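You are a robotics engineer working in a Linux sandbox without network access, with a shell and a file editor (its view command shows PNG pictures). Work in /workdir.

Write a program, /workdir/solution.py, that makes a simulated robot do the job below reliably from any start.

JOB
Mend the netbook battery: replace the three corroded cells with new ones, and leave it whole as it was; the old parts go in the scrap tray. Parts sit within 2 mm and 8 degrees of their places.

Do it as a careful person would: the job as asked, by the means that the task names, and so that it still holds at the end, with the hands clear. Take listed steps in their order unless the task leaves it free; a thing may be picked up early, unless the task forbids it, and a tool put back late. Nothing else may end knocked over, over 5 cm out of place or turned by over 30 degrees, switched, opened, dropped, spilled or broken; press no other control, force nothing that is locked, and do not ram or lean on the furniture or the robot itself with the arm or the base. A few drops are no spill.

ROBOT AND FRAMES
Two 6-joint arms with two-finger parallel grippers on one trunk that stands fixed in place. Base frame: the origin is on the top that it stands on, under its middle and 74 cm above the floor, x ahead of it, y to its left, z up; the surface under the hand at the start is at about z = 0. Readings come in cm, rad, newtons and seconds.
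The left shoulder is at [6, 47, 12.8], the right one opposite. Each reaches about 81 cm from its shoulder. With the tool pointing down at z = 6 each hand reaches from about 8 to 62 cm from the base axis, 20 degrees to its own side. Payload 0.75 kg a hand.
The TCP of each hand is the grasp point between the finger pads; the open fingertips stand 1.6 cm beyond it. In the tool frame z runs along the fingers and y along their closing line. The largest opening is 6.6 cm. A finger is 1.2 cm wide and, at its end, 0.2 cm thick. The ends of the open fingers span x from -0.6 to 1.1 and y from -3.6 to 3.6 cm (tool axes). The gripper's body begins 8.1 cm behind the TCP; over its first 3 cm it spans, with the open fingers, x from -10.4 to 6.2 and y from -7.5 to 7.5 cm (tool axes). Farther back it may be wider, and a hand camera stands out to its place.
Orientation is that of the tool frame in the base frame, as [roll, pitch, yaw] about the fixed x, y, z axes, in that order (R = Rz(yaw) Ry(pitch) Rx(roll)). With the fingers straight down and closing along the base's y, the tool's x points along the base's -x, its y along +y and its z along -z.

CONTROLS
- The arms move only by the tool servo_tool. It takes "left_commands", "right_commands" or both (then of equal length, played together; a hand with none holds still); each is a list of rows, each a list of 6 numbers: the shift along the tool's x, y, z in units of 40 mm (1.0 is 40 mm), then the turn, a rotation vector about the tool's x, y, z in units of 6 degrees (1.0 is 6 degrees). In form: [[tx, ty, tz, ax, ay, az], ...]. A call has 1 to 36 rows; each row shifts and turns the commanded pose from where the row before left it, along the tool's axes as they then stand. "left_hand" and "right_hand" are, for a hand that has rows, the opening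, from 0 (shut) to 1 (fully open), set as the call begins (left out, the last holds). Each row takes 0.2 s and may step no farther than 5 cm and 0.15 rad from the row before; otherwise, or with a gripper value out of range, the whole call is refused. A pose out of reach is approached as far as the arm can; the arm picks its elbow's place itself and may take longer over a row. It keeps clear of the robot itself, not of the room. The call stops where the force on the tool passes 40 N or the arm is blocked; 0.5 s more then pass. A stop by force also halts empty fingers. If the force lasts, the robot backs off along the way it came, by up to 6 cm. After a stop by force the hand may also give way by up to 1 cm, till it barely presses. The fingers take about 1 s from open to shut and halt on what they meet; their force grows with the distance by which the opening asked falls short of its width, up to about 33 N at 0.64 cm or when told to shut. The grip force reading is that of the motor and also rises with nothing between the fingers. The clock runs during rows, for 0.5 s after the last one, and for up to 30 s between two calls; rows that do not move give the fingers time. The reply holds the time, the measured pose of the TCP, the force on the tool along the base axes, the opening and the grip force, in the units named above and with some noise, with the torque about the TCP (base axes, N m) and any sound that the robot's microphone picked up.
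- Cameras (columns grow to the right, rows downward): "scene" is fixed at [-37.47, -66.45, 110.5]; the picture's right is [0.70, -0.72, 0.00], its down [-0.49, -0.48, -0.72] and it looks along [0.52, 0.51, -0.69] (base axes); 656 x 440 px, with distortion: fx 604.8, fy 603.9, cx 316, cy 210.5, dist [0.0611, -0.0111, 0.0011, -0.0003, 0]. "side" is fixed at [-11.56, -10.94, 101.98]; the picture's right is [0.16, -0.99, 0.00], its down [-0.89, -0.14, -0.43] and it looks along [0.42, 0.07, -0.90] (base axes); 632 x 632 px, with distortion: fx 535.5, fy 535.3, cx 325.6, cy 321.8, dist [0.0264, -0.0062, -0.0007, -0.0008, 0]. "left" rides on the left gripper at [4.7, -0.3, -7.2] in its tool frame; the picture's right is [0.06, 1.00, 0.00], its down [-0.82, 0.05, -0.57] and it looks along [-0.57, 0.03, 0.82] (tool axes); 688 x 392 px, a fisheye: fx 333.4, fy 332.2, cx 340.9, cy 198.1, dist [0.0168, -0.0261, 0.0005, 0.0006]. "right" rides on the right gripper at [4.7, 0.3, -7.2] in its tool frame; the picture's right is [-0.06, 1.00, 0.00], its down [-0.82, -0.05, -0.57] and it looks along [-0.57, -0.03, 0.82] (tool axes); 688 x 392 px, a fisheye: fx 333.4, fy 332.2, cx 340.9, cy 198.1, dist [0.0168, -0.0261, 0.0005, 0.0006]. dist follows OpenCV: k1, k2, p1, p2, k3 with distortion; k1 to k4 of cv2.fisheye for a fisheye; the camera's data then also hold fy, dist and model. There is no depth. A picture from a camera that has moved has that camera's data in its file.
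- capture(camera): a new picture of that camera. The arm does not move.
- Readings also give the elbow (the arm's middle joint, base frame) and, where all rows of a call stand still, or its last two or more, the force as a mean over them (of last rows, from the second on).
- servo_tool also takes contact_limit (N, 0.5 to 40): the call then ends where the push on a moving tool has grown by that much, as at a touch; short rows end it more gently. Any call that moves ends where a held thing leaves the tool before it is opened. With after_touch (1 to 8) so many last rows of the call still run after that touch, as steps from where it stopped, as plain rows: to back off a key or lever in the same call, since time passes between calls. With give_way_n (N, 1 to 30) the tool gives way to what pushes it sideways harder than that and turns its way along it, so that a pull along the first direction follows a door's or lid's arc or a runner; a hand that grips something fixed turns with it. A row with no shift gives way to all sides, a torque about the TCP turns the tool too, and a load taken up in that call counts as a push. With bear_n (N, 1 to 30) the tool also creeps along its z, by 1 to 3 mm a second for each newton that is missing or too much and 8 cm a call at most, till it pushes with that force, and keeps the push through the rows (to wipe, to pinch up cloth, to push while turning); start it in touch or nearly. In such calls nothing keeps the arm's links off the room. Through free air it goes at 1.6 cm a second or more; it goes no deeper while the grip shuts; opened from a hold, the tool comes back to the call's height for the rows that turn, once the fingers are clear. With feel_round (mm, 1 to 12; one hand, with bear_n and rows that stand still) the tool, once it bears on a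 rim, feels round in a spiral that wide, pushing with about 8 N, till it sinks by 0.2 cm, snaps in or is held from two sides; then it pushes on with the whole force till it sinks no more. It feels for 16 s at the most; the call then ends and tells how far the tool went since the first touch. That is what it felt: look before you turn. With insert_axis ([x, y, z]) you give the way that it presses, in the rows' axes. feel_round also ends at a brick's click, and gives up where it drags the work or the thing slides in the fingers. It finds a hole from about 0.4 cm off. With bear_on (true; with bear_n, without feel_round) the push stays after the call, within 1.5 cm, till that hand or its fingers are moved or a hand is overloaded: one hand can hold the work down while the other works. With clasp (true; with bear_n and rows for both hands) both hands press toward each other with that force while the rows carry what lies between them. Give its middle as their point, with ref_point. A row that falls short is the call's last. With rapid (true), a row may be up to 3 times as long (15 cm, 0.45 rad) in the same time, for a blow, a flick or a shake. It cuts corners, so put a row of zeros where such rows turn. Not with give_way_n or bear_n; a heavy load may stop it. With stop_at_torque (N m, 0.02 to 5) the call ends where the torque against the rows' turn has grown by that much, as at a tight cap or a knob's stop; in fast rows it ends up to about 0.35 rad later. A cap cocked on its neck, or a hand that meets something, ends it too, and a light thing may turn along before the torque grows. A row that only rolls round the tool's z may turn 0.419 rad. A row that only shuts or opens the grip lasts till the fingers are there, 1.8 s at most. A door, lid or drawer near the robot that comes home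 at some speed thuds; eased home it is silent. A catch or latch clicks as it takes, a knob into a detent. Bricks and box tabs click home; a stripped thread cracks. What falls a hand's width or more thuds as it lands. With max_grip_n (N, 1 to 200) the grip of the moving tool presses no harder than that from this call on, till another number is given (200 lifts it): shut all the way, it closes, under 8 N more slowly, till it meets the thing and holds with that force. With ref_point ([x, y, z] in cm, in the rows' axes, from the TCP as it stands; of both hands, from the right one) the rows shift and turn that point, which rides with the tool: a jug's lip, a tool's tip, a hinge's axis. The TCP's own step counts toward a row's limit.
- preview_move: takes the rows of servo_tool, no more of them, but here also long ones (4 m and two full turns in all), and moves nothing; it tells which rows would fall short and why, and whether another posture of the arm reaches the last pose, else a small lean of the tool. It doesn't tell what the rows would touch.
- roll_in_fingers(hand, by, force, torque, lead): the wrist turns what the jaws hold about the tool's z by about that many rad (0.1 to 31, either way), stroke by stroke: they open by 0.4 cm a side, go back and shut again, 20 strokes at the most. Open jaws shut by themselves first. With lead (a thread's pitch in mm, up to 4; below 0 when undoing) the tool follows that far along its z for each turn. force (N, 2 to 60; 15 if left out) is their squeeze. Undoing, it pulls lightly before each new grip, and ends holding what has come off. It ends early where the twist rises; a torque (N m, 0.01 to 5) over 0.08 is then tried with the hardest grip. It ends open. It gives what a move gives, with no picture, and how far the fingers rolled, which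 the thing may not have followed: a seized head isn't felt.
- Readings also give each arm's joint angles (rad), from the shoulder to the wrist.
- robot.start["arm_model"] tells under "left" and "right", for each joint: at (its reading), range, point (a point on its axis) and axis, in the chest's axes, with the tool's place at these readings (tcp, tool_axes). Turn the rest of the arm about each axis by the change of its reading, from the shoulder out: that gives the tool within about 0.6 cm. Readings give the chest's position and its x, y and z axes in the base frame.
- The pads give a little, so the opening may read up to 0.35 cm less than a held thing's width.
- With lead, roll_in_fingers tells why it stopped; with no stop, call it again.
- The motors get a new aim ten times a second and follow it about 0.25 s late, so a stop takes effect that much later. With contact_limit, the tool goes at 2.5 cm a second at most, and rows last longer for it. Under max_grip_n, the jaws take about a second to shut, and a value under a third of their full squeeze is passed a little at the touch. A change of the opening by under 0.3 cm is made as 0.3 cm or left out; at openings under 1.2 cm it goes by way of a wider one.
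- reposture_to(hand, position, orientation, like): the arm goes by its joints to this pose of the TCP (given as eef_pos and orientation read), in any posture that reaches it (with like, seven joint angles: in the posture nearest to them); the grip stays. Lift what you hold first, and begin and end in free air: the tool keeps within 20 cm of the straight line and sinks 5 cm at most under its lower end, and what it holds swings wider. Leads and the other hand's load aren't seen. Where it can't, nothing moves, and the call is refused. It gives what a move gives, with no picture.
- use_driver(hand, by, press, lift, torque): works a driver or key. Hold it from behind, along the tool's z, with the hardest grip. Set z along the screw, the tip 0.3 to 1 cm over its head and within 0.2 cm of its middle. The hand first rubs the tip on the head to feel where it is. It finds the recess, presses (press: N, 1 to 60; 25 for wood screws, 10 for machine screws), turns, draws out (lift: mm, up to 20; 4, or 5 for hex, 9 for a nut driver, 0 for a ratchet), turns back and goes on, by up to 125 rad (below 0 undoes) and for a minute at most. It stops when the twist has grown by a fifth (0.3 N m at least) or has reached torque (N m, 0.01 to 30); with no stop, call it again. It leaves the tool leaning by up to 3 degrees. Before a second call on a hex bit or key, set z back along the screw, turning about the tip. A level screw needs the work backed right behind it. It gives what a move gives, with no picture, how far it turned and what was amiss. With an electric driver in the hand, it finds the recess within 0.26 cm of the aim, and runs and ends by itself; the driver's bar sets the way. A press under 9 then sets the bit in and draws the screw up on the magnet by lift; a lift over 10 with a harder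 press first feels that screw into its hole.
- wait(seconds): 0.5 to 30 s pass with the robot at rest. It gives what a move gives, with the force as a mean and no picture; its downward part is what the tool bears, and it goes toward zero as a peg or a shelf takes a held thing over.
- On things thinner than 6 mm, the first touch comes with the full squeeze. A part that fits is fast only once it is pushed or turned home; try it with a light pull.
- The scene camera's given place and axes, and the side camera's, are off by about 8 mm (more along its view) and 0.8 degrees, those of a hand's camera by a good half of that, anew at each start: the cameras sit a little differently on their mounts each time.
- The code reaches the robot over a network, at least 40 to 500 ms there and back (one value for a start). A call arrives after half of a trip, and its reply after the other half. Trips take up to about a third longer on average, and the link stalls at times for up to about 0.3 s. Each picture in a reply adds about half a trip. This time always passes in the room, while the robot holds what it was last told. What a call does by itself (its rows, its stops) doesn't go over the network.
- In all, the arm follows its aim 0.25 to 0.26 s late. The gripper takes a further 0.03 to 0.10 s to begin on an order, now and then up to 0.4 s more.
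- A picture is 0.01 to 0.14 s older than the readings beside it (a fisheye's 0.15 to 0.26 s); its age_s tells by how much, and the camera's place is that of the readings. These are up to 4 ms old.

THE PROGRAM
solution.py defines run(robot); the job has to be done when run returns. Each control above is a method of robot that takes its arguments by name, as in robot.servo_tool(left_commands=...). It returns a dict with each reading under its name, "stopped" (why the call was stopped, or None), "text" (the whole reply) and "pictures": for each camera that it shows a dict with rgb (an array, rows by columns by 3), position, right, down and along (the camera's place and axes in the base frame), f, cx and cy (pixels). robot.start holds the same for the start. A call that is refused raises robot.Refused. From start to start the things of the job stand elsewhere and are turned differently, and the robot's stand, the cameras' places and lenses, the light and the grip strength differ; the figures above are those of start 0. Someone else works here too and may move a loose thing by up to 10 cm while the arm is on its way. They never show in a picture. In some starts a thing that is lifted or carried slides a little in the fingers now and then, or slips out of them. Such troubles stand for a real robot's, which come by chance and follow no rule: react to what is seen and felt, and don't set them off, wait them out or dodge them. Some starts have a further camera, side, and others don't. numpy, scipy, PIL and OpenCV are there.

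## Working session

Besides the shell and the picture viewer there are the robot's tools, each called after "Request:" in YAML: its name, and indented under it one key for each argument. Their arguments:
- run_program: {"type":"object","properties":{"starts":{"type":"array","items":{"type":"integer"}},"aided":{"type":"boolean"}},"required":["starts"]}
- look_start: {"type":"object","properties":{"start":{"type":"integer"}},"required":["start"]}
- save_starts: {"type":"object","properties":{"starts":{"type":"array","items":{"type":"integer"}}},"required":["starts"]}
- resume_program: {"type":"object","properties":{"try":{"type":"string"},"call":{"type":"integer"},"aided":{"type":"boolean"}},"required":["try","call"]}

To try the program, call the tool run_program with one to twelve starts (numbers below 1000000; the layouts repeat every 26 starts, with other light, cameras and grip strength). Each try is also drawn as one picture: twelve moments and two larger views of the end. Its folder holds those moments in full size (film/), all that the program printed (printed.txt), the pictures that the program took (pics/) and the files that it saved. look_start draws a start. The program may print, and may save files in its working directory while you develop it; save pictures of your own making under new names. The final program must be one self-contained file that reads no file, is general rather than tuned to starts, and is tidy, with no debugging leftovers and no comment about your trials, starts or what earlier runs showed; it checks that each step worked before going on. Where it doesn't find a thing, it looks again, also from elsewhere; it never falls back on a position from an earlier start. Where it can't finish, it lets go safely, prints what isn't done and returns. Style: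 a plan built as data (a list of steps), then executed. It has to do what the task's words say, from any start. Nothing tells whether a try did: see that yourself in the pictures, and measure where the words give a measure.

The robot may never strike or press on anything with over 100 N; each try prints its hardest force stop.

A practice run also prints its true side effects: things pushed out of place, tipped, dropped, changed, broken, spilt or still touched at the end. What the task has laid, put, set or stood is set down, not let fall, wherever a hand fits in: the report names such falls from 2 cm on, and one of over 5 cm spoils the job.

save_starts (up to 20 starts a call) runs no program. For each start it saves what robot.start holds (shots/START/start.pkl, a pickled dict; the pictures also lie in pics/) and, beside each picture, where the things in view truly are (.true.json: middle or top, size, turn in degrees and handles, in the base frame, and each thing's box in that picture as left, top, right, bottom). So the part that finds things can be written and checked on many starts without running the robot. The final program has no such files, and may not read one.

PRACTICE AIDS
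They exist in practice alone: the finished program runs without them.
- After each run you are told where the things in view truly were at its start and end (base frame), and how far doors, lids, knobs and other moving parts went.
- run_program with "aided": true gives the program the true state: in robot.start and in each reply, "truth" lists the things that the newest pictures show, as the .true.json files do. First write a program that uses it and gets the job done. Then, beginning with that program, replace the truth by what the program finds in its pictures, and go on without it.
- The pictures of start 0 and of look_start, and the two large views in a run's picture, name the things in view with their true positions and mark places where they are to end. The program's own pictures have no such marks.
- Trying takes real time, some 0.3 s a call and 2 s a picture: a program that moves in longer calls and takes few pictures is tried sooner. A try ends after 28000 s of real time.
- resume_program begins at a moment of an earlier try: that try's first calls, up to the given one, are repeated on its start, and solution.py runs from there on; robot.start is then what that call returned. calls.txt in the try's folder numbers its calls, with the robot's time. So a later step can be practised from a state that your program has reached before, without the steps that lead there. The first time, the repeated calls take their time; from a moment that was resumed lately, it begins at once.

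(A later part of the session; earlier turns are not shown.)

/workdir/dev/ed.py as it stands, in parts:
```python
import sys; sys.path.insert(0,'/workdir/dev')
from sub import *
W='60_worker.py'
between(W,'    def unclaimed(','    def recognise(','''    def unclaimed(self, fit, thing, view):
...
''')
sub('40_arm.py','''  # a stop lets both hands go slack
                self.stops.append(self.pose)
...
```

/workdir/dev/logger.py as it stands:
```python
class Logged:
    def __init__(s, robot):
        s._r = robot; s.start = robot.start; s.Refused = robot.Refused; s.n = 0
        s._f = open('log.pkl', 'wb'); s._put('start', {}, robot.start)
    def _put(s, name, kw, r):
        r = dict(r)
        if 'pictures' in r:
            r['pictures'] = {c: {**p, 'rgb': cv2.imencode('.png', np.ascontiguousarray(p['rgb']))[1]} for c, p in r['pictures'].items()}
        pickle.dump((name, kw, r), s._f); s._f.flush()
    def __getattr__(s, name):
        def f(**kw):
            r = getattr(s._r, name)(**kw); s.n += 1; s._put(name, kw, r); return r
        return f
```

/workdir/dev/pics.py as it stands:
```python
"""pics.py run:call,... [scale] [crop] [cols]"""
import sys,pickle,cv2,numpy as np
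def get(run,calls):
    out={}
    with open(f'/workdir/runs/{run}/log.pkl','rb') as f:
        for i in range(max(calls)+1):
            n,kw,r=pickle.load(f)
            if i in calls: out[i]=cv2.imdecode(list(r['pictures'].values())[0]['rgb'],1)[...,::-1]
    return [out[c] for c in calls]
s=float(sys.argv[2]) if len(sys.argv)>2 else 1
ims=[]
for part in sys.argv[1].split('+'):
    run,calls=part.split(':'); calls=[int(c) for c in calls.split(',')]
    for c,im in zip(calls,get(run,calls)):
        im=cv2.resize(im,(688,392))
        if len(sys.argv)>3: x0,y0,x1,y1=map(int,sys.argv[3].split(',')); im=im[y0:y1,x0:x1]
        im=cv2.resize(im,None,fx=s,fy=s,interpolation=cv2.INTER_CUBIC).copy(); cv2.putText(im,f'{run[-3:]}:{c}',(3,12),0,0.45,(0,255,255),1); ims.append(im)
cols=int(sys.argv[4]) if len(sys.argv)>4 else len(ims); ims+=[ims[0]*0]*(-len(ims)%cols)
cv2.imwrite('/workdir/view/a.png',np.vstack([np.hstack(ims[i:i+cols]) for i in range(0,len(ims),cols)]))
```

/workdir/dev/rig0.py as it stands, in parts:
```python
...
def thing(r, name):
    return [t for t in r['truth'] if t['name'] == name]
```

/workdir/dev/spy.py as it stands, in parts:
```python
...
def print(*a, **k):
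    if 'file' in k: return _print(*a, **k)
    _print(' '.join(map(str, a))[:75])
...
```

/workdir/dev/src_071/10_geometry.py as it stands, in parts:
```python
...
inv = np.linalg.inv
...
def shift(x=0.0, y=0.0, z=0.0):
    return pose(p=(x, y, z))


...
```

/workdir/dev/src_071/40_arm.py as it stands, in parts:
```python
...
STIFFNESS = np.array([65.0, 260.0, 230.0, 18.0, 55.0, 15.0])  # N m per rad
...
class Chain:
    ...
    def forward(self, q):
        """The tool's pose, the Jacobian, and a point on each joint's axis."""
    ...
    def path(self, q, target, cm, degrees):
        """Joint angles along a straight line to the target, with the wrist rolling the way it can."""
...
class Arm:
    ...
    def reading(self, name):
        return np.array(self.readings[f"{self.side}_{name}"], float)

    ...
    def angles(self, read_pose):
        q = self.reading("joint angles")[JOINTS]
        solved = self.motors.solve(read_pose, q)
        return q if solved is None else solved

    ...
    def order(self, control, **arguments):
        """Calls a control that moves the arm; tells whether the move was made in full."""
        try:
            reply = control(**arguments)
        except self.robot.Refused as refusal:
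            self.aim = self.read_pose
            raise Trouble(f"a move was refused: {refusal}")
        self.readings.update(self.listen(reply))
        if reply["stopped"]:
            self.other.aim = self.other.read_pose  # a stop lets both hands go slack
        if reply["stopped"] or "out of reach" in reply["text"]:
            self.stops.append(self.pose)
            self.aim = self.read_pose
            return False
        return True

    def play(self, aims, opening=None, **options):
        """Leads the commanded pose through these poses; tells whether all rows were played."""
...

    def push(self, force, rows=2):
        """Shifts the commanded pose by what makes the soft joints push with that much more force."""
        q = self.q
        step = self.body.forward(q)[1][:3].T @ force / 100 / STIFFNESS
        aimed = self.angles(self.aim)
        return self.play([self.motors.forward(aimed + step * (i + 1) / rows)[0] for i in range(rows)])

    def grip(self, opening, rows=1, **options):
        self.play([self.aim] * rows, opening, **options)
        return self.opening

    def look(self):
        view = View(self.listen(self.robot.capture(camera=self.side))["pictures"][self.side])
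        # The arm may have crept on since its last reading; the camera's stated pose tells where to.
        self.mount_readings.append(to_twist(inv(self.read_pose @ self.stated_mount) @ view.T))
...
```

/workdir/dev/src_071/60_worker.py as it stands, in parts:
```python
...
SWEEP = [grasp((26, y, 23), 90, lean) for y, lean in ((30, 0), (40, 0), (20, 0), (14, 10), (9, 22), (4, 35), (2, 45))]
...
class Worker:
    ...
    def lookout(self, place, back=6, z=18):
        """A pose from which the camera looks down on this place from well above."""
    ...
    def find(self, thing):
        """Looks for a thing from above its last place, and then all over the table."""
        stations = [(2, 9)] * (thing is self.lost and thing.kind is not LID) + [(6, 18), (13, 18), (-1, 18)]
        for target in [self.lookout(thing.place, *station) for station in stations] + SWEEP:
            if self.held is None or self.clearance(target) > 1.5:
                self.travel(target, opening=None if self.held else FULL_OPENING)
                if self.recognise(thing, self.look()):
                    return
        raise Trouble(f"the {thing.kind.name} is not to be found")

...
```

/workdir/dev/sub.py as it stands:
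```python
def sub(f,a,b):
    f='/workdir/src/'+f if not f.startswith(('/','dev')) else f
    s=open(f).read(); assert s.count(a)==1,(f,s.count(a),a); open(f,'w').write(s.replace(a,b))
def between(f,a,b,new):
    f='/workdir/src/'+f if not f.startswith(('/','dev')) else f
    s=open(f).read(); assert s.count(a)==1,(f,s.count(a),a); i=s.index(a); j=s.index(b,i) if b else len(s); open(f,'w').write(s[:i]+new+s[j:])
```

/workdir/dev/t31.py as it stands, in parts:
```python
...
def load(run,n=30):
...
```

```bash
cd /workdir; sed -n 1,30p runs/075_start600067/notes.txt; echo; grep -n -B3 -A22 'refit scrap tray FAIL.*sh 0.00' runs/075_start999112/notes.txt | head -50
```

```text
[0] STEP look over the table t 0
[15]   camera left [0.63 0.61 0.8  0.9  0.98 0.98 0.98] [ 0.13  0.39 -0.31  0.15  0.05 -0.31]
[23]   calibrate left 9 (30.62 18.35 0.00 y-89.5 p0.0) chi 0.58
[23] STEP take the lid off t 42
[25]   refit battery OK (30.63 18.39 -0.04 y-89.4 p0.0) sh 1.00 iv 0.94 n 308 sd [0.02 0.02 0.03] d [-0.04  0.01 -0.04  0.01  0.07  0.08]
[35]   camera right [0.85 0.5  0.5  0.65] [ 0.6   0.23 -0.86  0.21  0.61  0.17]
[35]   calibrate right 4 (30.56 18.35 -0.04 y-89.6 p0.0) chi 0.51
[37]    settle r z 1.31 [ 0.03  0.03  0.08 -0.15]
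[39]    push r -14.0 tip [30.63  6.44  0.9 ] [-1.8 -0.1 18.1]  True
[41]   refit battery OK (30.62 18.30 0.00 y-89.3 p0.0) sh 1.00 iv 0.58 n 168 sd [0.02 0.02 0.04] d [ 0.09 -0.01  0.    0.02 -0.01  0.05]
[42]    settle l z 3.85 [ 0.04  0.04  0.11 -0.18]
[43]   refit battery OK (30.63 18.31 -0.01 y-89.3 p0.0) sh 0.96 iv 0.46 n 132 sd [0.02 0.02 0.03] d [-0.01  0.01 -0.01 -0.01 -0.04  0.03]
[44]    settle l z 3.64 [ 0.09 -0.01  0.03  0.02]
[46]    push l -2.5 tip [31.3   8.49  2.1 ] [-2.   7.6 11.7]  True
[46] TROUBLE the fingers do not get down beside the lid ['take_lid_off:1613', 'close_on:1345']
[46] RECOVER
[50] STEP take the lid off t 116
[52]   refit battery OK (30.69 18.23 -0.03 y-89.8 p0.0) sh 1.00 iv 0.91 n 309 sd [0.02 0.02 0.03] d [ 0.08  0.06 -0.03 -0.04  0.06 -0.44]
[62]   camera right [0.9 0.5 0.5 0.9] [ 0.61  0.25 -0.93  0.22  0.59  0.2 ]
[62]   calibrate right 4 (30.63 18.19 -0.03 y-89.9 p0.0) chi 0.41
[64]    settle r z 1.32 [0.03 0.04 0.03 0.04]
[66]    push r -14.0 tip [30.6   6.28  0.87] [-4.2 -3.6 17. ]  True
[68]   refit battery OK (30.71 18.16 -0.01 y-89.7 p0.0) sh 0.96 iv 0.59 n 170 sd [0.02 0.02 0.04] d [ 0.07  0.03 -0.01 -0.01 -0.02  0.03]
[70]    settle l z 3.84 [-0.03 -0.   -0.02  0.03]
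[71]   refit battery OK (30.71 18.17 -0.00 y-89.7 p0.0) sh 1.00 iv 0.46 n 133 sd [0.02 0.02 0.03] d [-0.01 -0.    0.01 -0.01 -0.07  0.05]
[72]    settle l z 3.65 [-0.11  0.03 -0.09 -0.2 ]
[74]    grip (0,) 3.49
[75]    push l 3.5 tip [30.86  8.12  1.71] [-4.   5.6  1.5]  True
[76]    push r -3.0 tip [30.68  6.23  0.86] [ 1.6  3.6 23.3]  True
[77]    push l 3.5 tip [30.87  8.1   1.72] [ 1.7 -0.1  1.3]  True

49-[99]    grip (0,) 1.68
50-[101]   hold corroded cell w 1.68 sh 0.88 iv 0.75 n 72 sd [0.01 0.01 0.04] d [-0.05 -0.03 -0.03  0.   -2.97  0.42]
51-[104]   hold corroded cell w 1.68 sh 0.95 iv 0.76 n 77 sd [0.01 0.01 0.04] d [-0.    0.01 -0.08  0.    1.62  0.06]
52:[104]   refit scrap tray FAIL (41.26 -9.20 -0.00 y83.7 p0.0) sh 0.00 iv 0.42 n 53 sd [0.5  0.02 0.04] d [-0.   -0.53 -0.08  0.1  -0.04 -0.48]
53:[104]   refit scrap tray FAIL (41.26 -9.20 -0.00 y83.7 p0.0) sh 0.00 iv 0.42 n 53 sd [0.04 0.02 0.03] d [-0.   -0.52 -0.07  0.14 -0.07 -0.41]
54-[106]   hold corroded cell w 1.68 sh 0.88 iv 0.74 n 72 sd [0.01 0.01 0.04] d [-0.    0.01  0.02 -0.   -0.6  -0.55]
55-[106]   recognise scrap tray False (41.26 -9.20 -0.00 y83.7 p0.0)
56-[108]   hold corroded cell w 1.68 sh 0.95 iv 0.74 n 75 sd [0.01 0.01 0.03] d [ 0.   -0.    0.03 -0.   -0.53  0.15]
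57-[108]   recognise scrap tray False (41.26 -9.20 -0.00 y83.7 p0.0)
58-[110]   hold corroded cell w 1.68 sh 0.86 iv 0.76 n 68 sd [0.01 0.01 0.04] d [-0.   -0.01 -0.01  0.    0.59  0.43]
59-[110]   recognise scrap tray False (41.26 -9.20 -0.00 y83.7 p0.0)
60-[112]   hold corroded cell w 1.68 sh 0.93 iv 0.74 n 74 sd [0.01 0.01 0.03] d [ 0.    0.01  0.02 -0.   -1.14 -0.3 ]
61-[112]   recognise scrap tray False (41.26 -9.20 -0.00 y83.7 p0.0)
62-[114]   hold corroded cell w 1.68 sh 0.93 iv 0.74 n 74 sd [0.01 0.01 0.03] d [-0.    0.    0.01 -0.   -0.08  0.01]
63-[114]   recognise scrap tray False (41.26 -9.20 -0.00 y83.7 p0.0)
64-[116]   hold corroded cell w 1.68 sh 0.88 iv 0.76 n 74 sd [0.01 0.01 0.03] d [ 0.   -0.   -0.01 -0.    0.15  0.05]
65-[116]   recognise scrap tray False (41.26 -9.20 -0.00 y83.7 p0.0)
66-[118]   hold corroded cell w 1.68 sh 0.93 iv 0.74 n 74 sd [0.01 0.01 0.03] d [-0.    0.01  0.02 -0.   -0.17 -0.09]
67-[118]   recognise scrap tray False (41.26 -9.20 -0.00 y83.7 p0.0)
68-[120]   hold corroded cell w 1.68 sh 0.88 iv 0.76 n 74 sd [0.01 0.01 0.03] d [-0.   -0.01 -0.02  0.    0.49  0.09]
69-[120]   recognise scrap tray False (41.26 -9.20 -0.00 y83.7 p0.0)
70-[122]   hold corroded cell w 1.68 sh 1.00 iv 0.76 n 79 sd [0.01 0.01 0.03] d [ 0.    0.    0.02 -0.   -0.35  0.06]
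71-[122]   recognise scrap tray False (41.26 -9.20 -0.00 y83.7 p0.0)
72-[124]   hold corroded cell w 1.68 sh 0.88 iv 0.76 n 74 sd [0.01 0.01 0.03] d [-0.   -0.    0.   -0.    0.04 -0.01]
73-[124]   recognise scrap tray True (41.71 -9.80 -0.00 y83.1 p0.0)
74-[126]    settle l z 3.16 [-0.06  0.12 -0.09 -0.47]
75-[128]   hold corroded cell w 1.68 sh 0.86 iv 0.76 n 72 sd [0.01 0.01 0.04] d [-0.   -0.    0.02  0.   -1.32  0.18]
```

```bash
cd /workdir; python3 - <<'E'
import sys; sys.path.insert(0,'/workdir/dev')
from sub import *
sub('40_arm.py','''        if reply["stopped"]:
            self.other.aim = self.other.read_pose  # a stop lets both hands go slack
        if reply["stopped"] or "out of reach" in reply["text"]:''','''        if reply["stopped"]:
            self.other.aim = self.other.read_pose  # a stop lets both hands go slack
        if reply["stopped"] or "out of reach" in reply["text"]:''')
between('40_arm.py','    def push(self, force, rows=2):','    def grip(self','''    def push(self, force, rows=2):
        """Shifts the commanded pose by what makes the soft joints push with that much more force.

        Tells whether the push lasts: a jolt can let both hands go slack without a reported stop."""
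        q, aimed = self.q, self.angles(self.aim)
        bearing = [arm for arm in (self, self.other) if arm.reading("contact_force")[2] > 15]
        step = self.body.forward(q)[1][:3].T @ force / 100 / STIFFNESS
        whole = self.play([self.motors.forward(aimed + step * (i + 1) / rows)[0] for i in range(rows)])
        if any(arm.reading("contact_force")[2] < 5 for arm in bearing):
            self.aim, self.other.aim = self.read_pose, self.other.read_pose
            return False
        return whole

''')
E
grep -n -A14 'def push' src/40_arm.py; python3 dev/pics.py 075_start999112:104,106,108,110,122,124+075_start600067:43,71 0.6 0,0,688,392 4; sed -n 150,260p src/20_vision.py
```

```text
258:    def push(self, force, rows=2):
259-        """Shifts the commanded pose by what makes the soft joints push with that much more force.
260-
261-        Tells whether the push lasts: a jolt can let both hands go slack without a reported stop."""
262-        q, aimed = self.q, self.angles(self.aim)
263-        bearing = [arm for arm in (self, self.other) if arm.reading("contact_force")[2] > 15]
264-        step = self.body.forward(q)[1][:3].T @ force / 100 / STIFFNESS
265-        whole = self.play([self.motors.forward(aimed + step * (i + 1) / rows)[0] for i in range(rows)])
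266-        if any(arm.reading("contact_force")[2] < 5 for arm in bearing):
267-            self.aim, self.other.aim = self.read_pose, self.other.read_pose
268-            return False
269-        return whole
270-
271-    def grip(self, opening, rows=1, **options):
272-        self.play([self.aim] * rows, opening, **options)
    d = np.where(np.abs(d) < 1e-9, 1e-9, d)
    for lo, hi in boxes:
        a, b = (lo - eye) / d, (hi - eye) / d
        near, far = np.minimum(a, b).max(1), np.maximum(a, b).min(1)
        first = np.where((near < far) & (far > 0), np.minimum(first, near), first)
    return first


def outline(boxes, eye, kind, others=(), step=0.4, end_step=0.15):
    """The edges of these boxes that stand out against the background, seen from eye."""
    edges = Edges()
    for lo, hi in boxes:
        for axis in range(3):
            i, j = (axis + 1) % 3, (axis + 2) % 3
            for si, sj in ((0, 0), (0, 1), (1, 0), (1, 1)):
                a = lo.copy()
                a[i], a[j] = (lo, hi)[si][i], (lo, hi)[sj][j]
                ni, nj = np.eye(3)[i] * (2 * si - 1), np.eye(3)[j] * (2 * sj - 1)
                if (ni @ (eye - a) > 0) != (nj @ (eye - a) > 0):
                    b = a.copy()
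                    b[axis] = hi[axis]
                    edges += line(a, b, -(ni + nj), kind, end_step if axis else step)
    sight = edges.P - eye
    out = unit(np.cross(edges.along, sight))
    out *= -np.sign((out * edges.inward).sum(1, keepdims=True))
    edges.inward = -out
    clear = np.ones(len(edges), bool)
    for gap in (0.001, 0.012):
        beside = edges.P + out * gap * norm(sight, axis=1, keepdims=True)
        clear &= np.isinf(box_entry(eye, beside, list(boxes) + list(others)))
    return edges[clear]


def unhidden(edges, eye, boxes, margin=0.1):
    """The edge points that these boxes do not cover."""
    keep = np.ones(len(edges), bool)
    for side in (-margin, 0, margin):
        keep &= box_entry(eye, edges.P + side * unit(edges.inward), boxes) > 0.997
    return edges[keep]


def edge_profiles(view, T, edges, reach):
    """How strongly the picture shows each edge at every pixel along its normal."""
    P = apply(T, edges.P)
    uv = view.project(P)
    tangent = unit(view.project(P + 0.01 * edges.along @ T[:3, :3].T) - uv)
    normal = tangent[:, ::-1] * (1, -1)
    inward = view.project(P + 0.01 * edges.inward @ T[:3, :3].T) - uv
    normal *= np.where((normal * inward).sum(1, keepdims=True) > 0, -1, 1)
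    steps = np.arange(-reach - 3, reach + 4)
    track = uv[:, None] + steps[None, :, None] * normal[:, None]
    colours = sum(view.sample(track + side * tangent[:, None]) for side in (-1.2, 0, 1.2)) / 3
    weights = np.array([EDGE_KINDS[k][0] for k in edges.kind])
    least = np.array([EDGE_KINDS[k][1] for k in edges.kind])[:, None]
    slope = colours[:, 2:-4] - colours[:, 4:-2] + 0.5 * (colours[:, 1:-5] - colours[:, 5:-1])
    step = colours[:, :-6] - colours[:, 6:]
    slope, step = (np.where(edges.kind[:, None] == "spotted", norm(change, axis=-1),
                            np.einsum("nsc,nc->ns", change, weights)) for change in (slope, step))
    dark = np.isin(edges.kind, ("dark", "finger"))[:, None]
    grey = np.abs(colours[:, :-6, 0] - colours[:, :-6, 2])
    fitting = np.where(dark, np.clip((42 - grey) / 18, 0, 1) * np.clip((150 - colours[:, :-6, 1]) / 30, 0, 1), 1)
    strength = np.clip(slope / least, 0, None) * (step > least) * fitting * view.sees(track[:, 3:-3])
    return uv, normal, slope, strength


def pixel_jacobian(view, T, edges, uv, normal):
    """Pixels that each edge point moves along its normal for a twist in the thing's frame."""
    moves = [np.broadcast_to(e, edges.P.shape) for e in np.eye(3)] + [np.cross(e, edges.P) for e in np.eye(3)]
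    return np.stack([((view.project(apply(T, edges.P + 1e-4 * m)) - uv) * normal).sum(1) / 1e-4
                     for m in moves], 1)


class Fit:
    """A thing's pose in the camera's frame with its covariance.

    in_view is the share of its edges that could be seen, share how many of those were found."""

    def __init__(self, T, in_view=0.0, share=0.0, count=0, cov=np.eye(6)):
        self.T, self.in_view, self.share, self.count, self.cov = T, in_view, share, count, cov
        self.sd = np.sqrt(np.diag(cov))


def visible_edges(view, T, model):
    edges = model(inv(T)[:3, 3])
    return edges[view.sees(view.project(apply(T, edges.P)))]


def search_pose(view, T, model, ranges):
    """The best pose on a grid of twists round T; ranges gives (half range, step) by twist index."""
    edges = visible_edges(view, T, model)
    if len(edges) < 8:
        return T
    grids = np.meshgrid(*[np.arange(-round(r / s), round(r / s) + 1) * s for r, s in ranges.values()])
    twists = np.zeros((grids[0].size, 6))
    twists[:, list(ranges)] = np.stack([g.ravel() for g in grids], 1)
    uv, normal, _, _ = edge_profiles(view, T, edges, 0)
    moved = twists @ pixel_jacobian(view, T, edges, uv, normal).T
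    reach = int(min(np.abs(moved).max(), 90)) + 1
    strength = np.minimum(edge_profiles(view, T, edges, reach)[3], 2.5).astype(np.float32)
    strength = cv2.GaussianBlur(cv2.dilate(strength, np.ones((1, 3))), (9, 1), 2)
    index = np.clip(np.rint(moved).astype(int) + reach, 0, 2 * reach)
    score = strength[np.arange(len(edges)), index].sum(1)
    return T @ from_twist(twists[score.argmax()])


def find_edges(view, T, edges, reach):
    """The offset in pixels of the likeliest picture edge from each model edge."""
    uv, normal, slope, strength = edge_profiles(view, T, edges, reach + 1)
    offsets = np.arange(-reach, reach + 1)
    peak = (slope[:, 1:-1] >= slope[:, :-2]) & (slope[:, 1:-1] >= slope[:, 2:])
    score = np.sqrt(strength[:, 1:-1]) * peak * np.exp(-0.5 * (offsets / (0.8 * reach)) ** 2)
```

View /workdir/view/a.png

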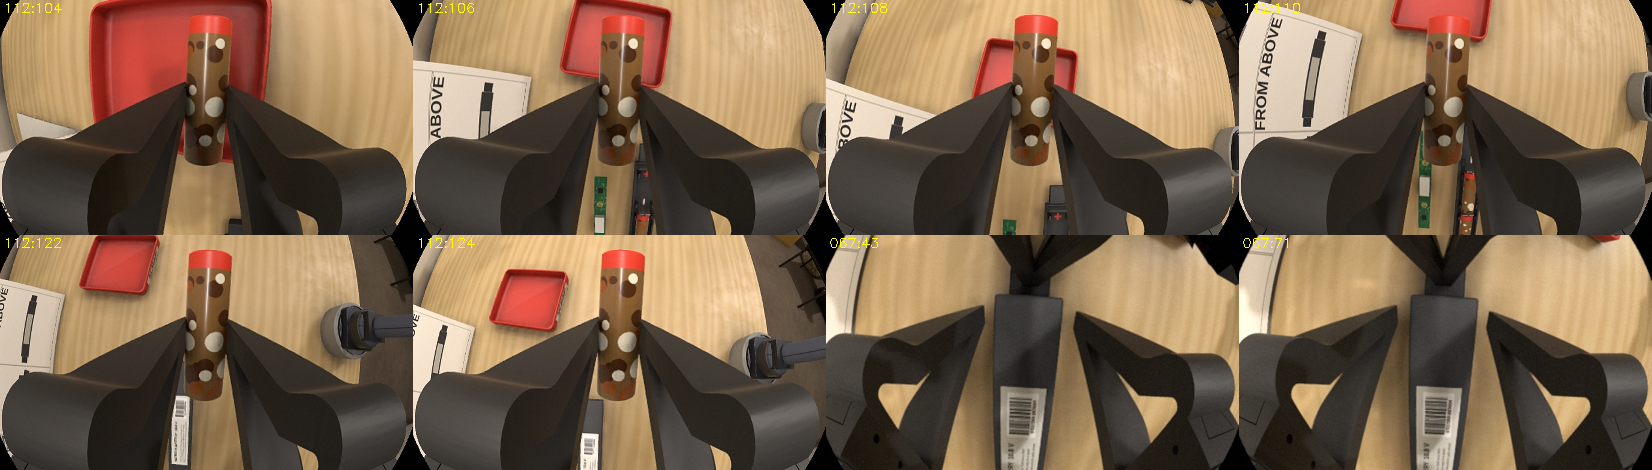

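```bash
cd /workdir; sed -n 260,290p src/20_vision.py; cat dev/t45.py; grep -h 'scrap tray' runs/075_start999112/notes.txt | grep -v STEP | tail -12; python3 dev/t36.py 075_start600067:41:47
```

```text
    score = np.sqrt(strength[:, 1:-1]) * peak * np.exp(-0.5 * (offsets / (0.8 * reach)) ** 2)
    rows, best = np.arange(len(edges)), score.argmax(1)
    a, b, c = (slope[rows, best + i] for i in range(3))
    offset = offsets[best] + np.clip(0.5 * (a - c) / np.minimum(a - 2 * b + c, -1e-6), -0.5, 0.5)
    return uv, normal, offset, score[rows, best] > 0.3


def fit_pose(view, prior, model, sd, start=None, reaches=(12, 8, 5, 3, 3)):
    """Refines a pose on the picture's edges; sd says how far it may stray from the prior."""
    T = prior if start is None else start
    for reach in reaches:
        edges = visible_edges(view, T, model)
        if len(edges) < 8:
            return Fit(T)
        uv, normal, offset, found = find_edges(view, T, edges, reach)
        J = pixel_jacobian(view, T, edges, uv, normal)
        strayed, step = to_twist(inv(prior) @ T), np.zeros(6)
        for scale in np.geomspace(reach, max(0.5, reach / 6), 5):
            w = found / (1 + ((offset - J @ step) / scale) ** 2) ** 2 / 1.5
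            H = J.T @ (J * w[:, None]) + np.diag(sd ** -2.0)
            step = np.linalg.solve(H, J.T @ (w * offset) - strayed / sd ** 2)
        T = T @ from_twist(step)
    good = found & (np.abs(offset - J @ step) < np.clip(0.09 * view.f[0] / norm(apply(T, edges.P), axis=1), 1.2, 2.5))
    lengthwise = np.abs(edges.along[:, 0]) > 0.7
    share = min([good.mean()] + [good[group].mean() for group in (lengthwise, ~lengthwise) if group.sum() > 8])
    return Fit(T, len(edges) / len(model(inv(T)[:3, 3])), share, int(good.sum()), inv(H))


import sys; sys.path.insert(0,'/workdir/dev')
from rp import *
import numpy as np, lib
run=sys.argv[1]; calls=[int(c) for c in sys.argv[2].split(',')]
G=replay(run,max(calls),keep=calls); j=G['_job']; K=G[sys.argv[3]]
ims=[]
for c in calls:
    v=[f for f in G['FITS'] if f[0]==c][-1][1]
    Ts=G['pattern_matches'](v,K,G['TABLE']); fits=[]
    for T in Ts:
        f=G['fit_near'](v,K.model,T,G['LYING'],(0.9,0.8,0,7)); fits.append(f)
        print(c,G['_p'](T),'->',G['_p'](f.place),G['_f'](f))
    ims.append(lib.draw(v,[(f.T,K.model) for f in fits],2.0)[:500,400:1000])
print([G['_p'](t.place) for t in j.old+j.new])
lib.save('view/a.png',lib.grid(ims,len(ims)))
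[156]   recognise scrap tray False (41.76 -9.74 -0.04 y83.2 p0.0)
[158]   recognise scrap tray False (41.76 -9.74 -0.04 y83.2 p0.0)
[160]   recognise scrap tray False (41.76 -9.74 -0.04 y83.2 p0.0)
[162]   recognise scrap tray False (41.76 -9.74 -0.04 y83.2 p0.0)
[164]   recognise scrap tray False (41.76 -9.74 -0.04 y83.2 p0.0)
[166]   recognise scrap tray False (41.76 -9.74 -0.04 y83.2 p0.0)
[168]   recognise scrap tray True (41.66 -9.79 -0.00 y83.3 p0.0)
[178]   refit scrap tray OK (41.62 -9.85 -0.01 y83.2 p0.0) sh 1.00 iv 1.00 n 160 sd [0.02 0.01 0.04] d [-0.06  0.03 -0.01  0.08  0.14 -0.06]
[194]   refit scrap tray FAIL (41.62 -9.85 -0.01 y83.2 p0.0) sh 1.00 iv 0.17 n 27 sd [0.07 0.02 0.02] d [ 0.1  -0.08 -0.07  0.01 -0.01 -0.09]
[194]   refit scrap tray OK (41.70 -9.86 -0.06 y83.1 p0.0) sh 0.96 iv 0.17 n 26 sd [0.04 0.02 0.02] d [ 0.   -0.08 -0.05  0.   -0.   -0.11]
[203]   refit scrap tray OK (41.74 -9.73 -0.04 y83.2 p0.0) sh 1.00 iv 1.00 n 160 sd [0.02 0.01 0.04] d [ 0.13 -0.02 -0.04  0.04  0.08  0.12]
[374]   refit scrap tray OK (41.72 -9.76 -0.04 y83.2 p0.0) sh 1.00 iv 0.97 n 156 sd [0.02 0.01 0.04] d [-0.02  0.02 -0.04  0.07  0.13 -0.04]
075_start600067
42 servo_tool 5 0.6969696969696969 t 97.7 [30.54, 8.6, 5.32] [0.9, 0.0, 4.7] [0.34, 0.16, -0.15] 4.61 0.0 []
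44 servo_tool 3 None t 99.7 [30.51, 8.67, 5.18] [4.0, -4.8, 1.9] [0.29, 0.18, -0.12] 4.61 0.1 []
45 servo_tool 6 None t 101.7 [30.97, 8.47, 4.27] [-5.0, 9.3, 15.1] [-1.0, -0.24, -0.11] 4.61 0.0 []
46 servo_tool 3 None t 103.2 [31.17, 8.87, 3.66] [-2.0, 7.6, 11.7] [-1.23, -0.26, 0.04] 4.61 0.8 []
47 servo_tool 7 None t 105.4 [31.07, 8.87, 7.4] [0.7, -0.9, -7.5] [-0.3, -0.18, 0.11] 4.61 0.1 []
```

```bash
cd /workdir; grep -l 'do not get down beside the lid' runs/*/printed.txt; ls runs/075_start600067/film; sed -n 1,40p dev/rp.py; grep -n 'scrap tray FAIL' runs/075_start999112/notes.txt; grep -c 'recognise scrap tray' runs/0[5-7]*/notes.txt | grep -v ':0'
```

```text
runs/075_start600067/printed.txt
00_0s.png
01_26s.png
02_67s.png
03_95s.png
04_128s.png
05_163s.png
06_217s.png
07_278s.png
08_345s.png
09_430s.png
10_564s.png
11_694s.png
"""Offline replay of a logged run with the current src: from rp import *; replay('015_start0'); show([...])"""
import sys, glob, os; sys.path.insert(0,'/workdir/dev')
from tools import load
from lib import draw as _d, grid, save
import lib
class End(Exception): pass
class Fake:
    class Refused(Exception): pass
    def __init__(s, L, upto, keep): s.keep=keep; s.L=L; s.n=0; s.start=L[0][2]; s.upto=upto
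    def __getattr__(s, name):
        def f(**kw):
            if s.n+1>=len(s.L) or s.n>=s.upto: raise End('log ends')
            n,k,r=s.L[s.n+1]
            if n!=name: raise End(f'diverged at {s.n+1}: {name} vs {n}')
            s.n+=1; return r
        return f
def replay(run, upto=10**9, own=True, keep=(), extra=''):
    """own: use the solution.py stored with the run; otherwise current src"""
    G={}; L=load('/workdir/runs/'+run)
    src=open(f'/workdir/runs/{run}/solution.py').read() if own else ''.join(open(f).read() for f in sorted(glob.glob('/workdir/src/*.py'))+['/workdir/dev/logger.py','/workdir/dev/spy.py'])
    exec(compile(src+extra,'sol','exec'),G)
    try: G['run'](Fake(L,upto,keep),False)
    except End as e: print(e)
    G['L']=L
    return G
def show(G, calls, name='view/a.png', s=1.0, cols=2, crop=None, last=9):
    ims=[]
    for c in calls:
        F=[f for f in G['FITS'] if f[0]==c][-last:]
        import cv2
        im=lib.draw(F[-1][1] if len(F)==1 else F[0][1],[],s,crop=None)
        for _,v,model,f in F:
            im2=lib.draw(v,[(f.T,model)],s); base=lib.draw(v,[],s); m=(im2!=base).any(-1); im[m]=im2[m]
        if crop: im=im[int(crop[1]*s):int(crop[3]*s),int(crop[0]*s):int(crop[2]*s)].copy()
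        cv2.putText(im,str(c)+' '+' '.join('%.2f'%f[3].share for f in F),(4,14),0,0.5,(255,255,0),1); ims.append(im)
    save(name,grid(ims,min(cols,len(ims))))
if __name__=='__main__':
    calls=[int(a) for a in sys.argv[2].split(',')]
    G=replay(sys.argv[1],max(calls),keep=calls); s=float(sys.argv[3]) if len(sys.argv)>3 else 1.0
    crop=[int(a) for a in sys.argv[4].split(',')] if len(sys.argv)>4 else None
52:[104]   refit scrap tray FAIL (41.26 -9.20 -0.00 y83.7 p0.0) sh 0.00 iv 0.42 n 53 sd [0.5  0.02 0.04] d [-0.   -0.53 -0.08  0.1  -0.04 -0.48]
53:[104]   refit scrap tray FAIL (41.26 -9.20 -0.00 y83.7 p0.0) sh 0.00 iv 0.42 n 53 sd [0.04 0.02 0.03] d [-0.   -0.52 -0.07  0.14 -0.07 -0.41]
90:[148]   refit scrap tray FAIL (41.76 -9.74 -0.04 y83.2 p0.0) sh 1.00 iv 0.06 n 9 sd [0.07 0.05 0.1 ] d [-0.04 -0.02 -0.04  0.01 -0.01 -1.32]
91:[148]   refit scrap tray FAIL (41.76 -9.74 -0.04 y83.2 p0.0) sh 1.00 iv 0.05 n 8 sd [0.04 0.04 0.06] d [-0.   -0.01 -0.04  0.01 -0.02 -0.64]
128:[194]   refit scrap tray FAIL (41.62 -9.85 -0.01 y83.2 p0.0) sh 1.00 iv 0.17 n 27 sd [0.07 0.02 0.02] d [ 0.1  -0.08 -0.07  0.01 -0.01 -0.09]
runs/055_start238/notes.txt:9
runs/056_start240/notes.txt:35
runs/074_start306/notes.txt:9
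runs/075_start999112/notes.txt:20
```

```bash
cd /workdir; python3 dev/rp.py 075_start999112 104 1.3 2>&1 | tail -5
```

```text
log ends
```

```bash
cd /workdir; python3 dev/rp.py 075_start999112 104,148,194 1.0 0,0,688,392 3 2>&1 | tail -1; cp view/a.png view/c.png; python3 - <<'E'
import cv2
im=cv2.imread('/workdir/runs/075_start600067/film/03_95s.png'); print(im.shape)
cv2.imwrite('/workdir/view/b.png',cv2.resize(im[60:330,120:480],None,fx=2.5,fy=2.5,interpolation=cv2.INTER_CUBIC))
E
grep -h -A3 'refit scrap tray FAIL' runs/074_start306/notes.txt runs/055_start238/notes.txt runs/056_start240/notes.txt | grep 'refit scrap' | cut -c1-150
```

```text
log ends
(400, 640, 3)
[133]   refit scrap tray FAIL (40.80 -9.66 -0.05 y51.6 p0.0) sh 1.00 iv 0.06 n 9 sd [0.5  0.06 0.08] d [-0.   -0.07 -0.05  0.01 -0.02 -0.62]
[133]   refit scrap tray FAIL (40.80 -9.66 -0.05 y51.6 p0.0) sh 1.00 iv 0.06 n 10 sd [0.04 0.04 0.05] d [-0.   -0.05 -0.02  0.   -0.01 -0.23]
[237]   refit scrap tray FAIL (30.74 -5.50 -0.04 y114.2 p0.0) sh 0.12 iv 0.57 n 48 sd [0.04 0.02 0.02] d [ 0.83 -0.3  -0.06 -0.02 -0.   -7.52]
[237]   refit scrap tray FAIL (30.74 -5.50 -0.04 y114.2 p0.0) sh 0.00 iv 0.53 n 47 sd [0.04 0.01 0.02] d [-0.   -0.18 -0.   -0.01 -0.02 -7.08]
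[240]   refit scrap tray FAIL (30.74 -5.50 -0.04 y114.2 p0.0) sh 0.26 iv 0.49 n 55 sd [0.06 0.02 0.05] d [ 0.92 -0.31 -0.05  0.02 -0.   -7.35]
[163]   refit scrap tray FAIL (21.08 4.17 0.04 y84.0 p0.0) sh 1.00 iv 0.33 n 52 sd [0.5  0.01 0.02] d [ 0.    0.06  0.07  0.04  0.04 -0.17]
[163]   refit scrap tray FAIL (21.08 4.17 0.04 y84.0 p0.0) sh 0.08 iv 0.39 n 51 sd [0.04 0.01 0.02] d [ 0.    0.06  0.03  0.02  0.04 -0.17]
[165]   refit scrap tray FAIL (21.08 4.17 0.04 y84.0 p0.0) sh 0.97 iv 0.52 n 58 sd [0.5  0.01 0.05] d [ 0.   -0.02  0.05  0.01  0.01 -0.01]
[173]   refit scrap tray FAIL (21.08 4.23 0.06 y84.0 p0.0) sh 0.97 iv 0.52 n 58 sd [0.5  0.02 0.05] d [ 0.    0.04  0.07  0.02  0.02 -0.11]
[191]   refit scrap tray FAIL (21.01 4.28 0.02 y84.0 p0.0) sh 0.97 iv 0.51 n 57 sd [0.5  0.02 0.05] d [ 0.   -0.13  0.05  0.01 -0.01 -0.32]
[209]   refit scrap tray FAIL (21.09 4.22 0.02 y84.1 p0.0) sh 0.97 iv 0.52 n 58 sd [0.5  0.02 0.05] d [ 0.   -0.02  0.06  0.02  0.   -0.38]
[227]   refit scrap tray FAIL (21.03 4.30 0.03 y84.1 p0.0) sh 0.98 iv 0.51 n 58 sd [0.5  0.02 0.05] d [ 0.   -0.08  0.07  0.02 -0.01 -0.32]
[265]   refit scrap tray FAIL (21.04 4.28 0.04 y84.0 p0.0) sh 1.00 iv 0.34 n 54 sd [0.5  0.01 0.02] d [ 0.    0.02  0.05  0.02  0.05 -0.21]
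[265]   refit scrap tray OK (21.02 4.28 0.05 y83.8 p0.0) sh 1.00 iv 0.34 n 54 sd [0.04 0.01 0.02] d [ 0.    0.02  0.02  0.01  0.05 -0.2 ]
```

View /workdir/view/c.png

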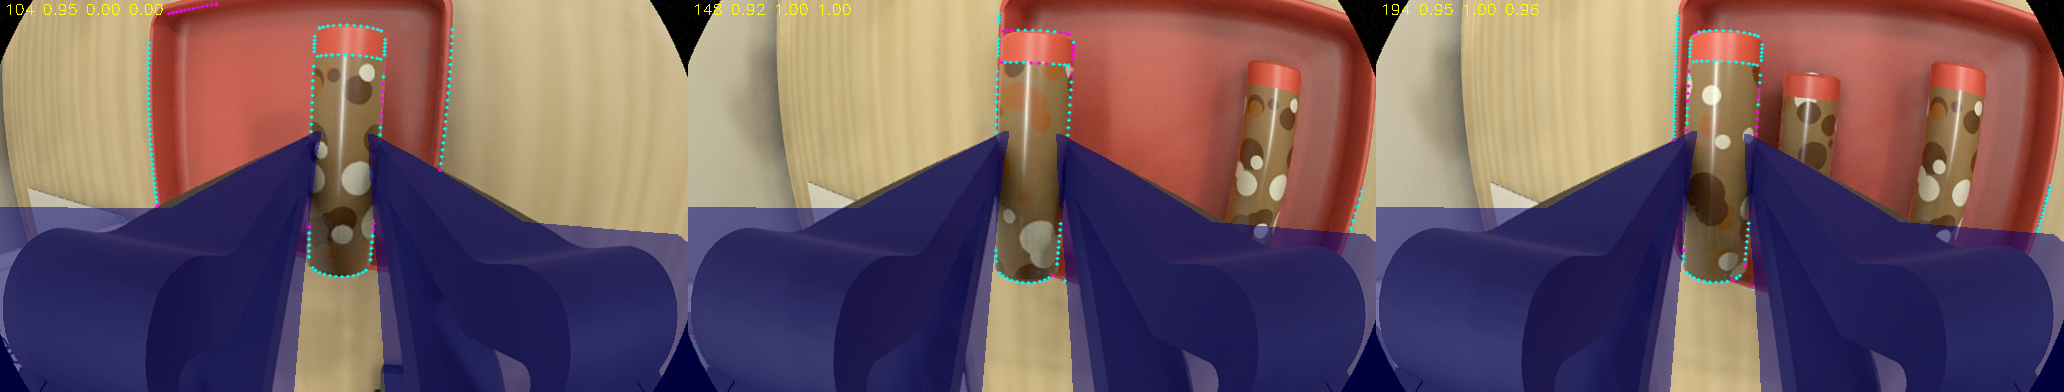

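View /workdir/view/b.png

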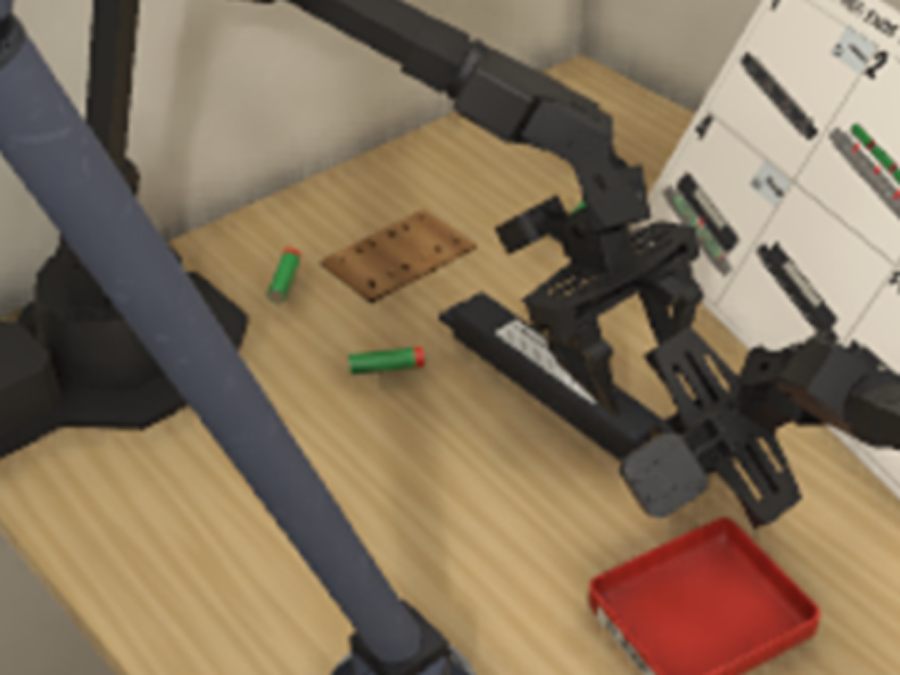

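```bash
cd /workdir; python3 - <<'E'
import sys; sys.path.insert(0,'/workdir/dev')
from sub import *
sub('60_worker.py','''        for target in [self.lookout(thing.place, *station) for station in stations] + SWEEP:
''','''        asides = (-10, 10) if self.held else (0,)  # a held thing covers the middle of the picture
        for target in [self.lookout(shift(x) @ thing.place, *station) for station in stations for x in asides] + SWEEP:
''')
E
awk 'length>120' src/*.py
cat > dev/t53.py <<'E'
"""the two hands at the lid grip"""
import sys,pickle,glob,os,re,numpy as np
from scipy.spatial.transform import Rotation as Ro
def log(run):
    with open(f'{run}/log.pkl','rb') as f:
        while True:
            try: yield pickle.load(f)
            except EOFError: return
def P(r,s):
    T=np.eye(4); T[:3,:3]=Ro.from_euler('xyz',r[s+'_orientation']).as_matrix(); T[:3,3]=r[s+'_eef_pos']; return T
out=[]
for run in sorted(glob.glob('/workdir/runs/0[5-7]*_start*')):
    if not (os.path.exists(run+'/log.pkl') and os.path.exists(run+'/notes.txt')): continue
    t=open(run+'/notes.txt').read()
    m=re.search(r'^\[(\d+)\]\s+grip \(0,\) 3\.',t,re.M); c=re.search(r'calibrate right \d+ \(\S+ \S+ \S+ y(\S+)',t)
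    if not (m and c): continue
    k=int(m.group(1))-1
    try:
        for i,(name,kw,r) in enumerate(log(run)):
            if i==k: break
        L,R=P(r,'left'),P(r,'right')
    except Exception as e: continue
    z=-R[:3,2]; lean=np.degrees(np.arccos(z[2])); yaw=np.degrees(np.arctan2(z[1],z[0]))-float(c.group(1))
    p=(np.linalg.inv(R)@L@np.array([-10.4,0,-8,1]))[:3]
    out.append((round(lean,1),round(yaw,1),p.round(1),run[14:],r['left_contact_force'],r['left_wrist_torque']))
for o in sorted(out,key=lambda o:abs(o[2][1]))[:22]: print(*o)
print(len(out)); print(*sorted(out,key=lambda o:abs(o[2][1]))[len(out)//2])
E
python3 dev/t53.py
```

```text
45.6 -1.9 [ 1.2 14.1  8.4] 071_start277 [-2.6, 1.2, 1.9] [0.01, -0.3, 0.02]
45.0 -1.8 [ 1.3 14.2  8. ] 057_start251 [1.3, -0.3, 4.3] [0.14, 0.14, -0.16]
44.0 -2.8 [ 2.6 14.3  8. ] 063_start263 [0.4, -0.8, 4.3] [0.21, 0.18, -0.15]
44.6 -2.0 [ 1.2 14.3  8.2] 074_start303 [0.2, 0.0, 4.7] [0.17, 0.19, -0.14]
44.8 -1.1 [ 1.2 14.3  8.4] 075_start800089 [1.5, -0.9, 5.1] [0.15, 0.18, -0.13]
43.7 9.3 [-4.3 14.4  7.6] 057_start250 [0.5, 0.8, 3.2] [-0.03, 0.0, 0.03]
46.0 -1.4 [ 2.4 14.4  9.7] 071_start280 [-0.6, 0.7, 4.3] [0.09, 0.29, -0.09]
45.0 -1.2 [ 2.5 14.4  8.8] 073_start285 [1.4, -2.1, 5.7] [0.27, 0.18, -0.14]
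44.3 -2.1 [ 2.9 14.4  7.7] 073_start289 [0.2, -0.5, 4.9] [0.24, 0.19, -0.1]
44.2 -2.5 [ 2.3 14.5  7.8] 053_start237 [1.5, -1.4, 3.6] [0.2, 0.18, -0.13]
44.3 -2.3 [ 2.2 14.5  7.8] 056_start237 [1.7, -0.4, 4.0] [0.04, 0.31, -0.02]
43.1 9.1 [-4.2 14.5  7.6] 071_start276 [0.8, -0.7, 4.4] [0.12, 0.3, -0.03]
44.7 -1.0 [ 1.7 14.6  8.2] 056_start233 [1.4, -0.9, 6.1] [0.27, 0.2, -0.12]
44.4 -0.9 [ 2.  14.6  8.3] 060_start259 [1.3, -3.4, 4.6] [0.26, 0.16, -0.1]
45.9 -2.4 [ 2.6 14.6  9.1] 074_start306 [0.6, -1.9, 4.5] [0.21, 0.17, -0.13]
45.5 -1.1 [ 2.5 14.6  9.1] 075_start300034 [1.5, -0.7, 4.4] [0.14, 0.28, -0.06]
43.8 1.7 [-1.8 14.7  7.7] 050_start204 [1.7, -1.2, 4.6] [0.32, 0.18, -0.12]
44.6 -0.8 [ 2.1 14.7  8.3] 053_start233 [0.9, -1.3, 4.5] [0.27, 0.14, -0.15]
44.6 -0.9 [ 2.1 14.7  8.2] 055_start233 [0.7, -2.4, 5.1] [0.28, 0.16, -0.13]
44.1 -0.1 [ 2.4 14.7  8.2] 057_start243 [2.3, -1.7, 4.4] [0.3, 0.13, -0.13]
45.7 -1.5 [ 2.9 14.7  9.3] 060_start254 [1.2, -1.2, 4.8] [0.2, 0.19, -0.13]
44.8 0.7 [ 0.7 14.7  8.8] 063_start270 [-3.6, 2.9, 1.5] [-0.19, -0.12, 0.1]
113
45.5 -3.8 [ 2.7 15.1  8.3] 060_start613 [1.3, -2.6, 4.5] [0.27, 0.17, -0.11]
```

```bash
cd /workdir; sed -i 's/\[-10.4,0,-8,1\]/[6.2,0,-7,1]/' dev/t53.py; python3 dev/t53.py; python3 - <<'E'
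import sys; sys.path.insert(0,'/workdir/dev')
import pickle,numpy as np
from scipy.spatial.transform import Rotation as Ro
def P(r,s):
    T=np.eye(4); T[:3,:3]=Ro.from_euler('xyz',r[s+'_orientation']).as_matrix(); T[:3,3]=r[s+'_eef_pos']; return T
with open('/workdir/runs/075_start600067/log.pkl','rb') as f:
    for i in range(75):
        n,kw,r=pickle.load(f)
        if i in (44,45,46,72,73):
            L,R=P(r,'left'),P(r,'right'); z=-R[:3,2]
            print(i,np.degrees(np.arccos(z[2])).round(1),(np.linalg.inv(R)@L@np.array([6.2,0,-7,1]))[:3].round(1),r['left_contact_force'],r['left_wrist_torque'],r['right_contact_force'],r['right_wrist_torque'],r['right_eef_pos'])
E
python3 dev/pics.py 075_start600067:41,43,71+071_start277:44 0.8 0,0,688,392 2
```

```text
45.0 -1.8 [ 1.6  6.  -6.4] 057_start251 [1.3, -0.3, 4.3] [0.14, 0.14, -0.16]
43.7 -1.4 [ 0.3  6.1 -6.8] 057_start248 [1.4, 0.4, 4.0] [0.26, 0.12, -0.14]
37.4 -1.7 [ 2.2 -6.1 -7.3] 060_start262 [-2.2, 7.0, 6.3] [-0.87, -0.28, 0.1]
42.8 -0.4 [ 0.4  6.1 -6.8] 074_start297 [0.7, -0.3, 3.9] [0.22, 0.17, -0.11]
43.5 -1.8 [ 0.8  6.1 -6.8] 074_start300 [1.3, -1.0, 5.2] [0.28, 0.15, -0.11]
44.6 -2.0 [ 1.4  6.1 -6.3] 074_start303 [0.2, 0.0, 4.7] [0.17, 0.19, -0.14]
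35.8 -0.8 [ 1.9 -6.2 -7.5] 053_start236 [1.0, 1.6, 7.5] [-0.39, -0.03, -0.04]
45.6 -1.9 [ 1.5  6.2 -6.2] 071_start277 [-2.6, 1.2, 1.9] [0.01, -0.3, 0.02]
37.0 0.3 [ 1.4 -6.2 -7.5] 073_start288 [-1.3, 0.8, 3.9] [0.23, 0.06, -0.11]
44.8 -1.1 [ 1.5  6.2 -6.2] 075_start800089 [1.5, -0.9, 5.1] [0.15, 0.18, -0.13]
45.5 -3.8 [ 2.4  6.3 -5.9] 060_start613 [1.3, -2.6, 4.5] [0.27, 0.17, -0.11]
45.1 -0.2 [ 1.9  6.3 -6.2] 063_start269 [2.2, -2.8, 4.7] [0.28, 0.16, -0.11]
43.0 0.6 [ 0.6  6.3 -6.6] 063_start271 [-0.4, 0.0, 4.4] [0.22, 0.22, -0.04]
45.1 -3.8 [ 2.4  6.3 -5.8] 071_start249 [-0.3, 0.4, 4.3] [0.3, 0.15, -0.11]
44.5 -4.3 [ 2.3  6.3 -5.8] 071_start275 [0.6, -1.3, 3.9] [0.29, 0.19, -0.13]
42.9 1.8 [ 0.2  6.3 -7.1] 071_start282 [-0.4, -0.3, 5.0] [0.32, 0.13, -0.14]
37.8 -1.1 [ 1.4 -6.3 -7.3] 074_start299 [-5.3, 6.6, 0.2] [-0.23, -0.22, 0.16]
44.5 0.0 [ 1.8  6.3 -6.3] 075_start400045 [2.2, -1.4, 5.8] [0.26, 0.15, -0.11]
38.6 -1.6 [-0.7  6.3 -7.7] 075_start600067 [1.7, 0.7, 6.6] [0.0, 0.18, -0.17]
37.7 -0.8 [ 1.7 -6.3 -7.6] 075_start700078 [0.3, 0.3, 4.2] [0.15, 0.3, -0.1]
44.8 1.2 [ 0.5  6.3 -5.8] 075_start999112 [0.9, -1.2, 4.8] [0.25, 0.15, -0.15]
44.1 -0.1 [ 2.1  6.4 -6.2] 057_start243 [2.3, -1.7, 4.4] [0.3, 0.13, -0.13]
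113
44.1 -0.0 [ 1.2  7.1 -6.2] 063_start268 [1.2, -0.1, 4.5] [0.29, 0.2, -0.17]
44 36.9 [ 1.1 -7.1 -9.4] [4.0, -4.8, 1.9] [0.29, 0.18, -0.12] [-0.6, 0.4, 19.5] [0.35, -0.03, -0.22] [29.9, 5.38, 2.15]
45 36.9 [ 1.2 -6.6 -8.7] [-5.0, 9.3, 15.1] [-1.0, -0.24, -0.11] [-1.0, -0.3, 19.7] [1.2, 0.18, 0.02] [29.91, 5.36, 2.15]
46 36.9 [ 1.4 -6.5 -8.1] [-2.0, 7.6, 11.7] [-1.23, -0.26, 0.04] [-1.7, -1.3, 19.8] [1.24, 0.13, -0.08] [29.94, 5.36, 2.15]
72 38.6 [-0.6  7.5 -9.3] [0.8, -0.1, 4.2] [0.19, 0.3, -0.08] [-2.9, -3.5, 18.2] [0.36, 0.08, -0.23] [30.65, 5.17, 2.13]
73 38.6 [-0.7  6.3 -7.7] [1.7, 0.7, 6.6] [0.0, 0.18, -0.17] [-3.0, -3.0, 18.2] [0.57, 0.12, -0.16] [30.66, 5.17, 2.13]Traceback (most recent call last):
  File "/workdir/dev/pics.py", line 14, in <module>
    for c,im in zip(calls,get(run,calls)):
                          ~~~^^^^^^^^^^^
  File "/workdir/dev/pics.py", line 8, in get
    if i in calls: out[i]=cv2.imdecode(list(r['pictures'].values())[0]['rgb'],1)[...,::-1]
                                       ~~~~~~~~~~~~~~~~~~~~~~~~~~~~^^^
IndexError: list index out of range
```

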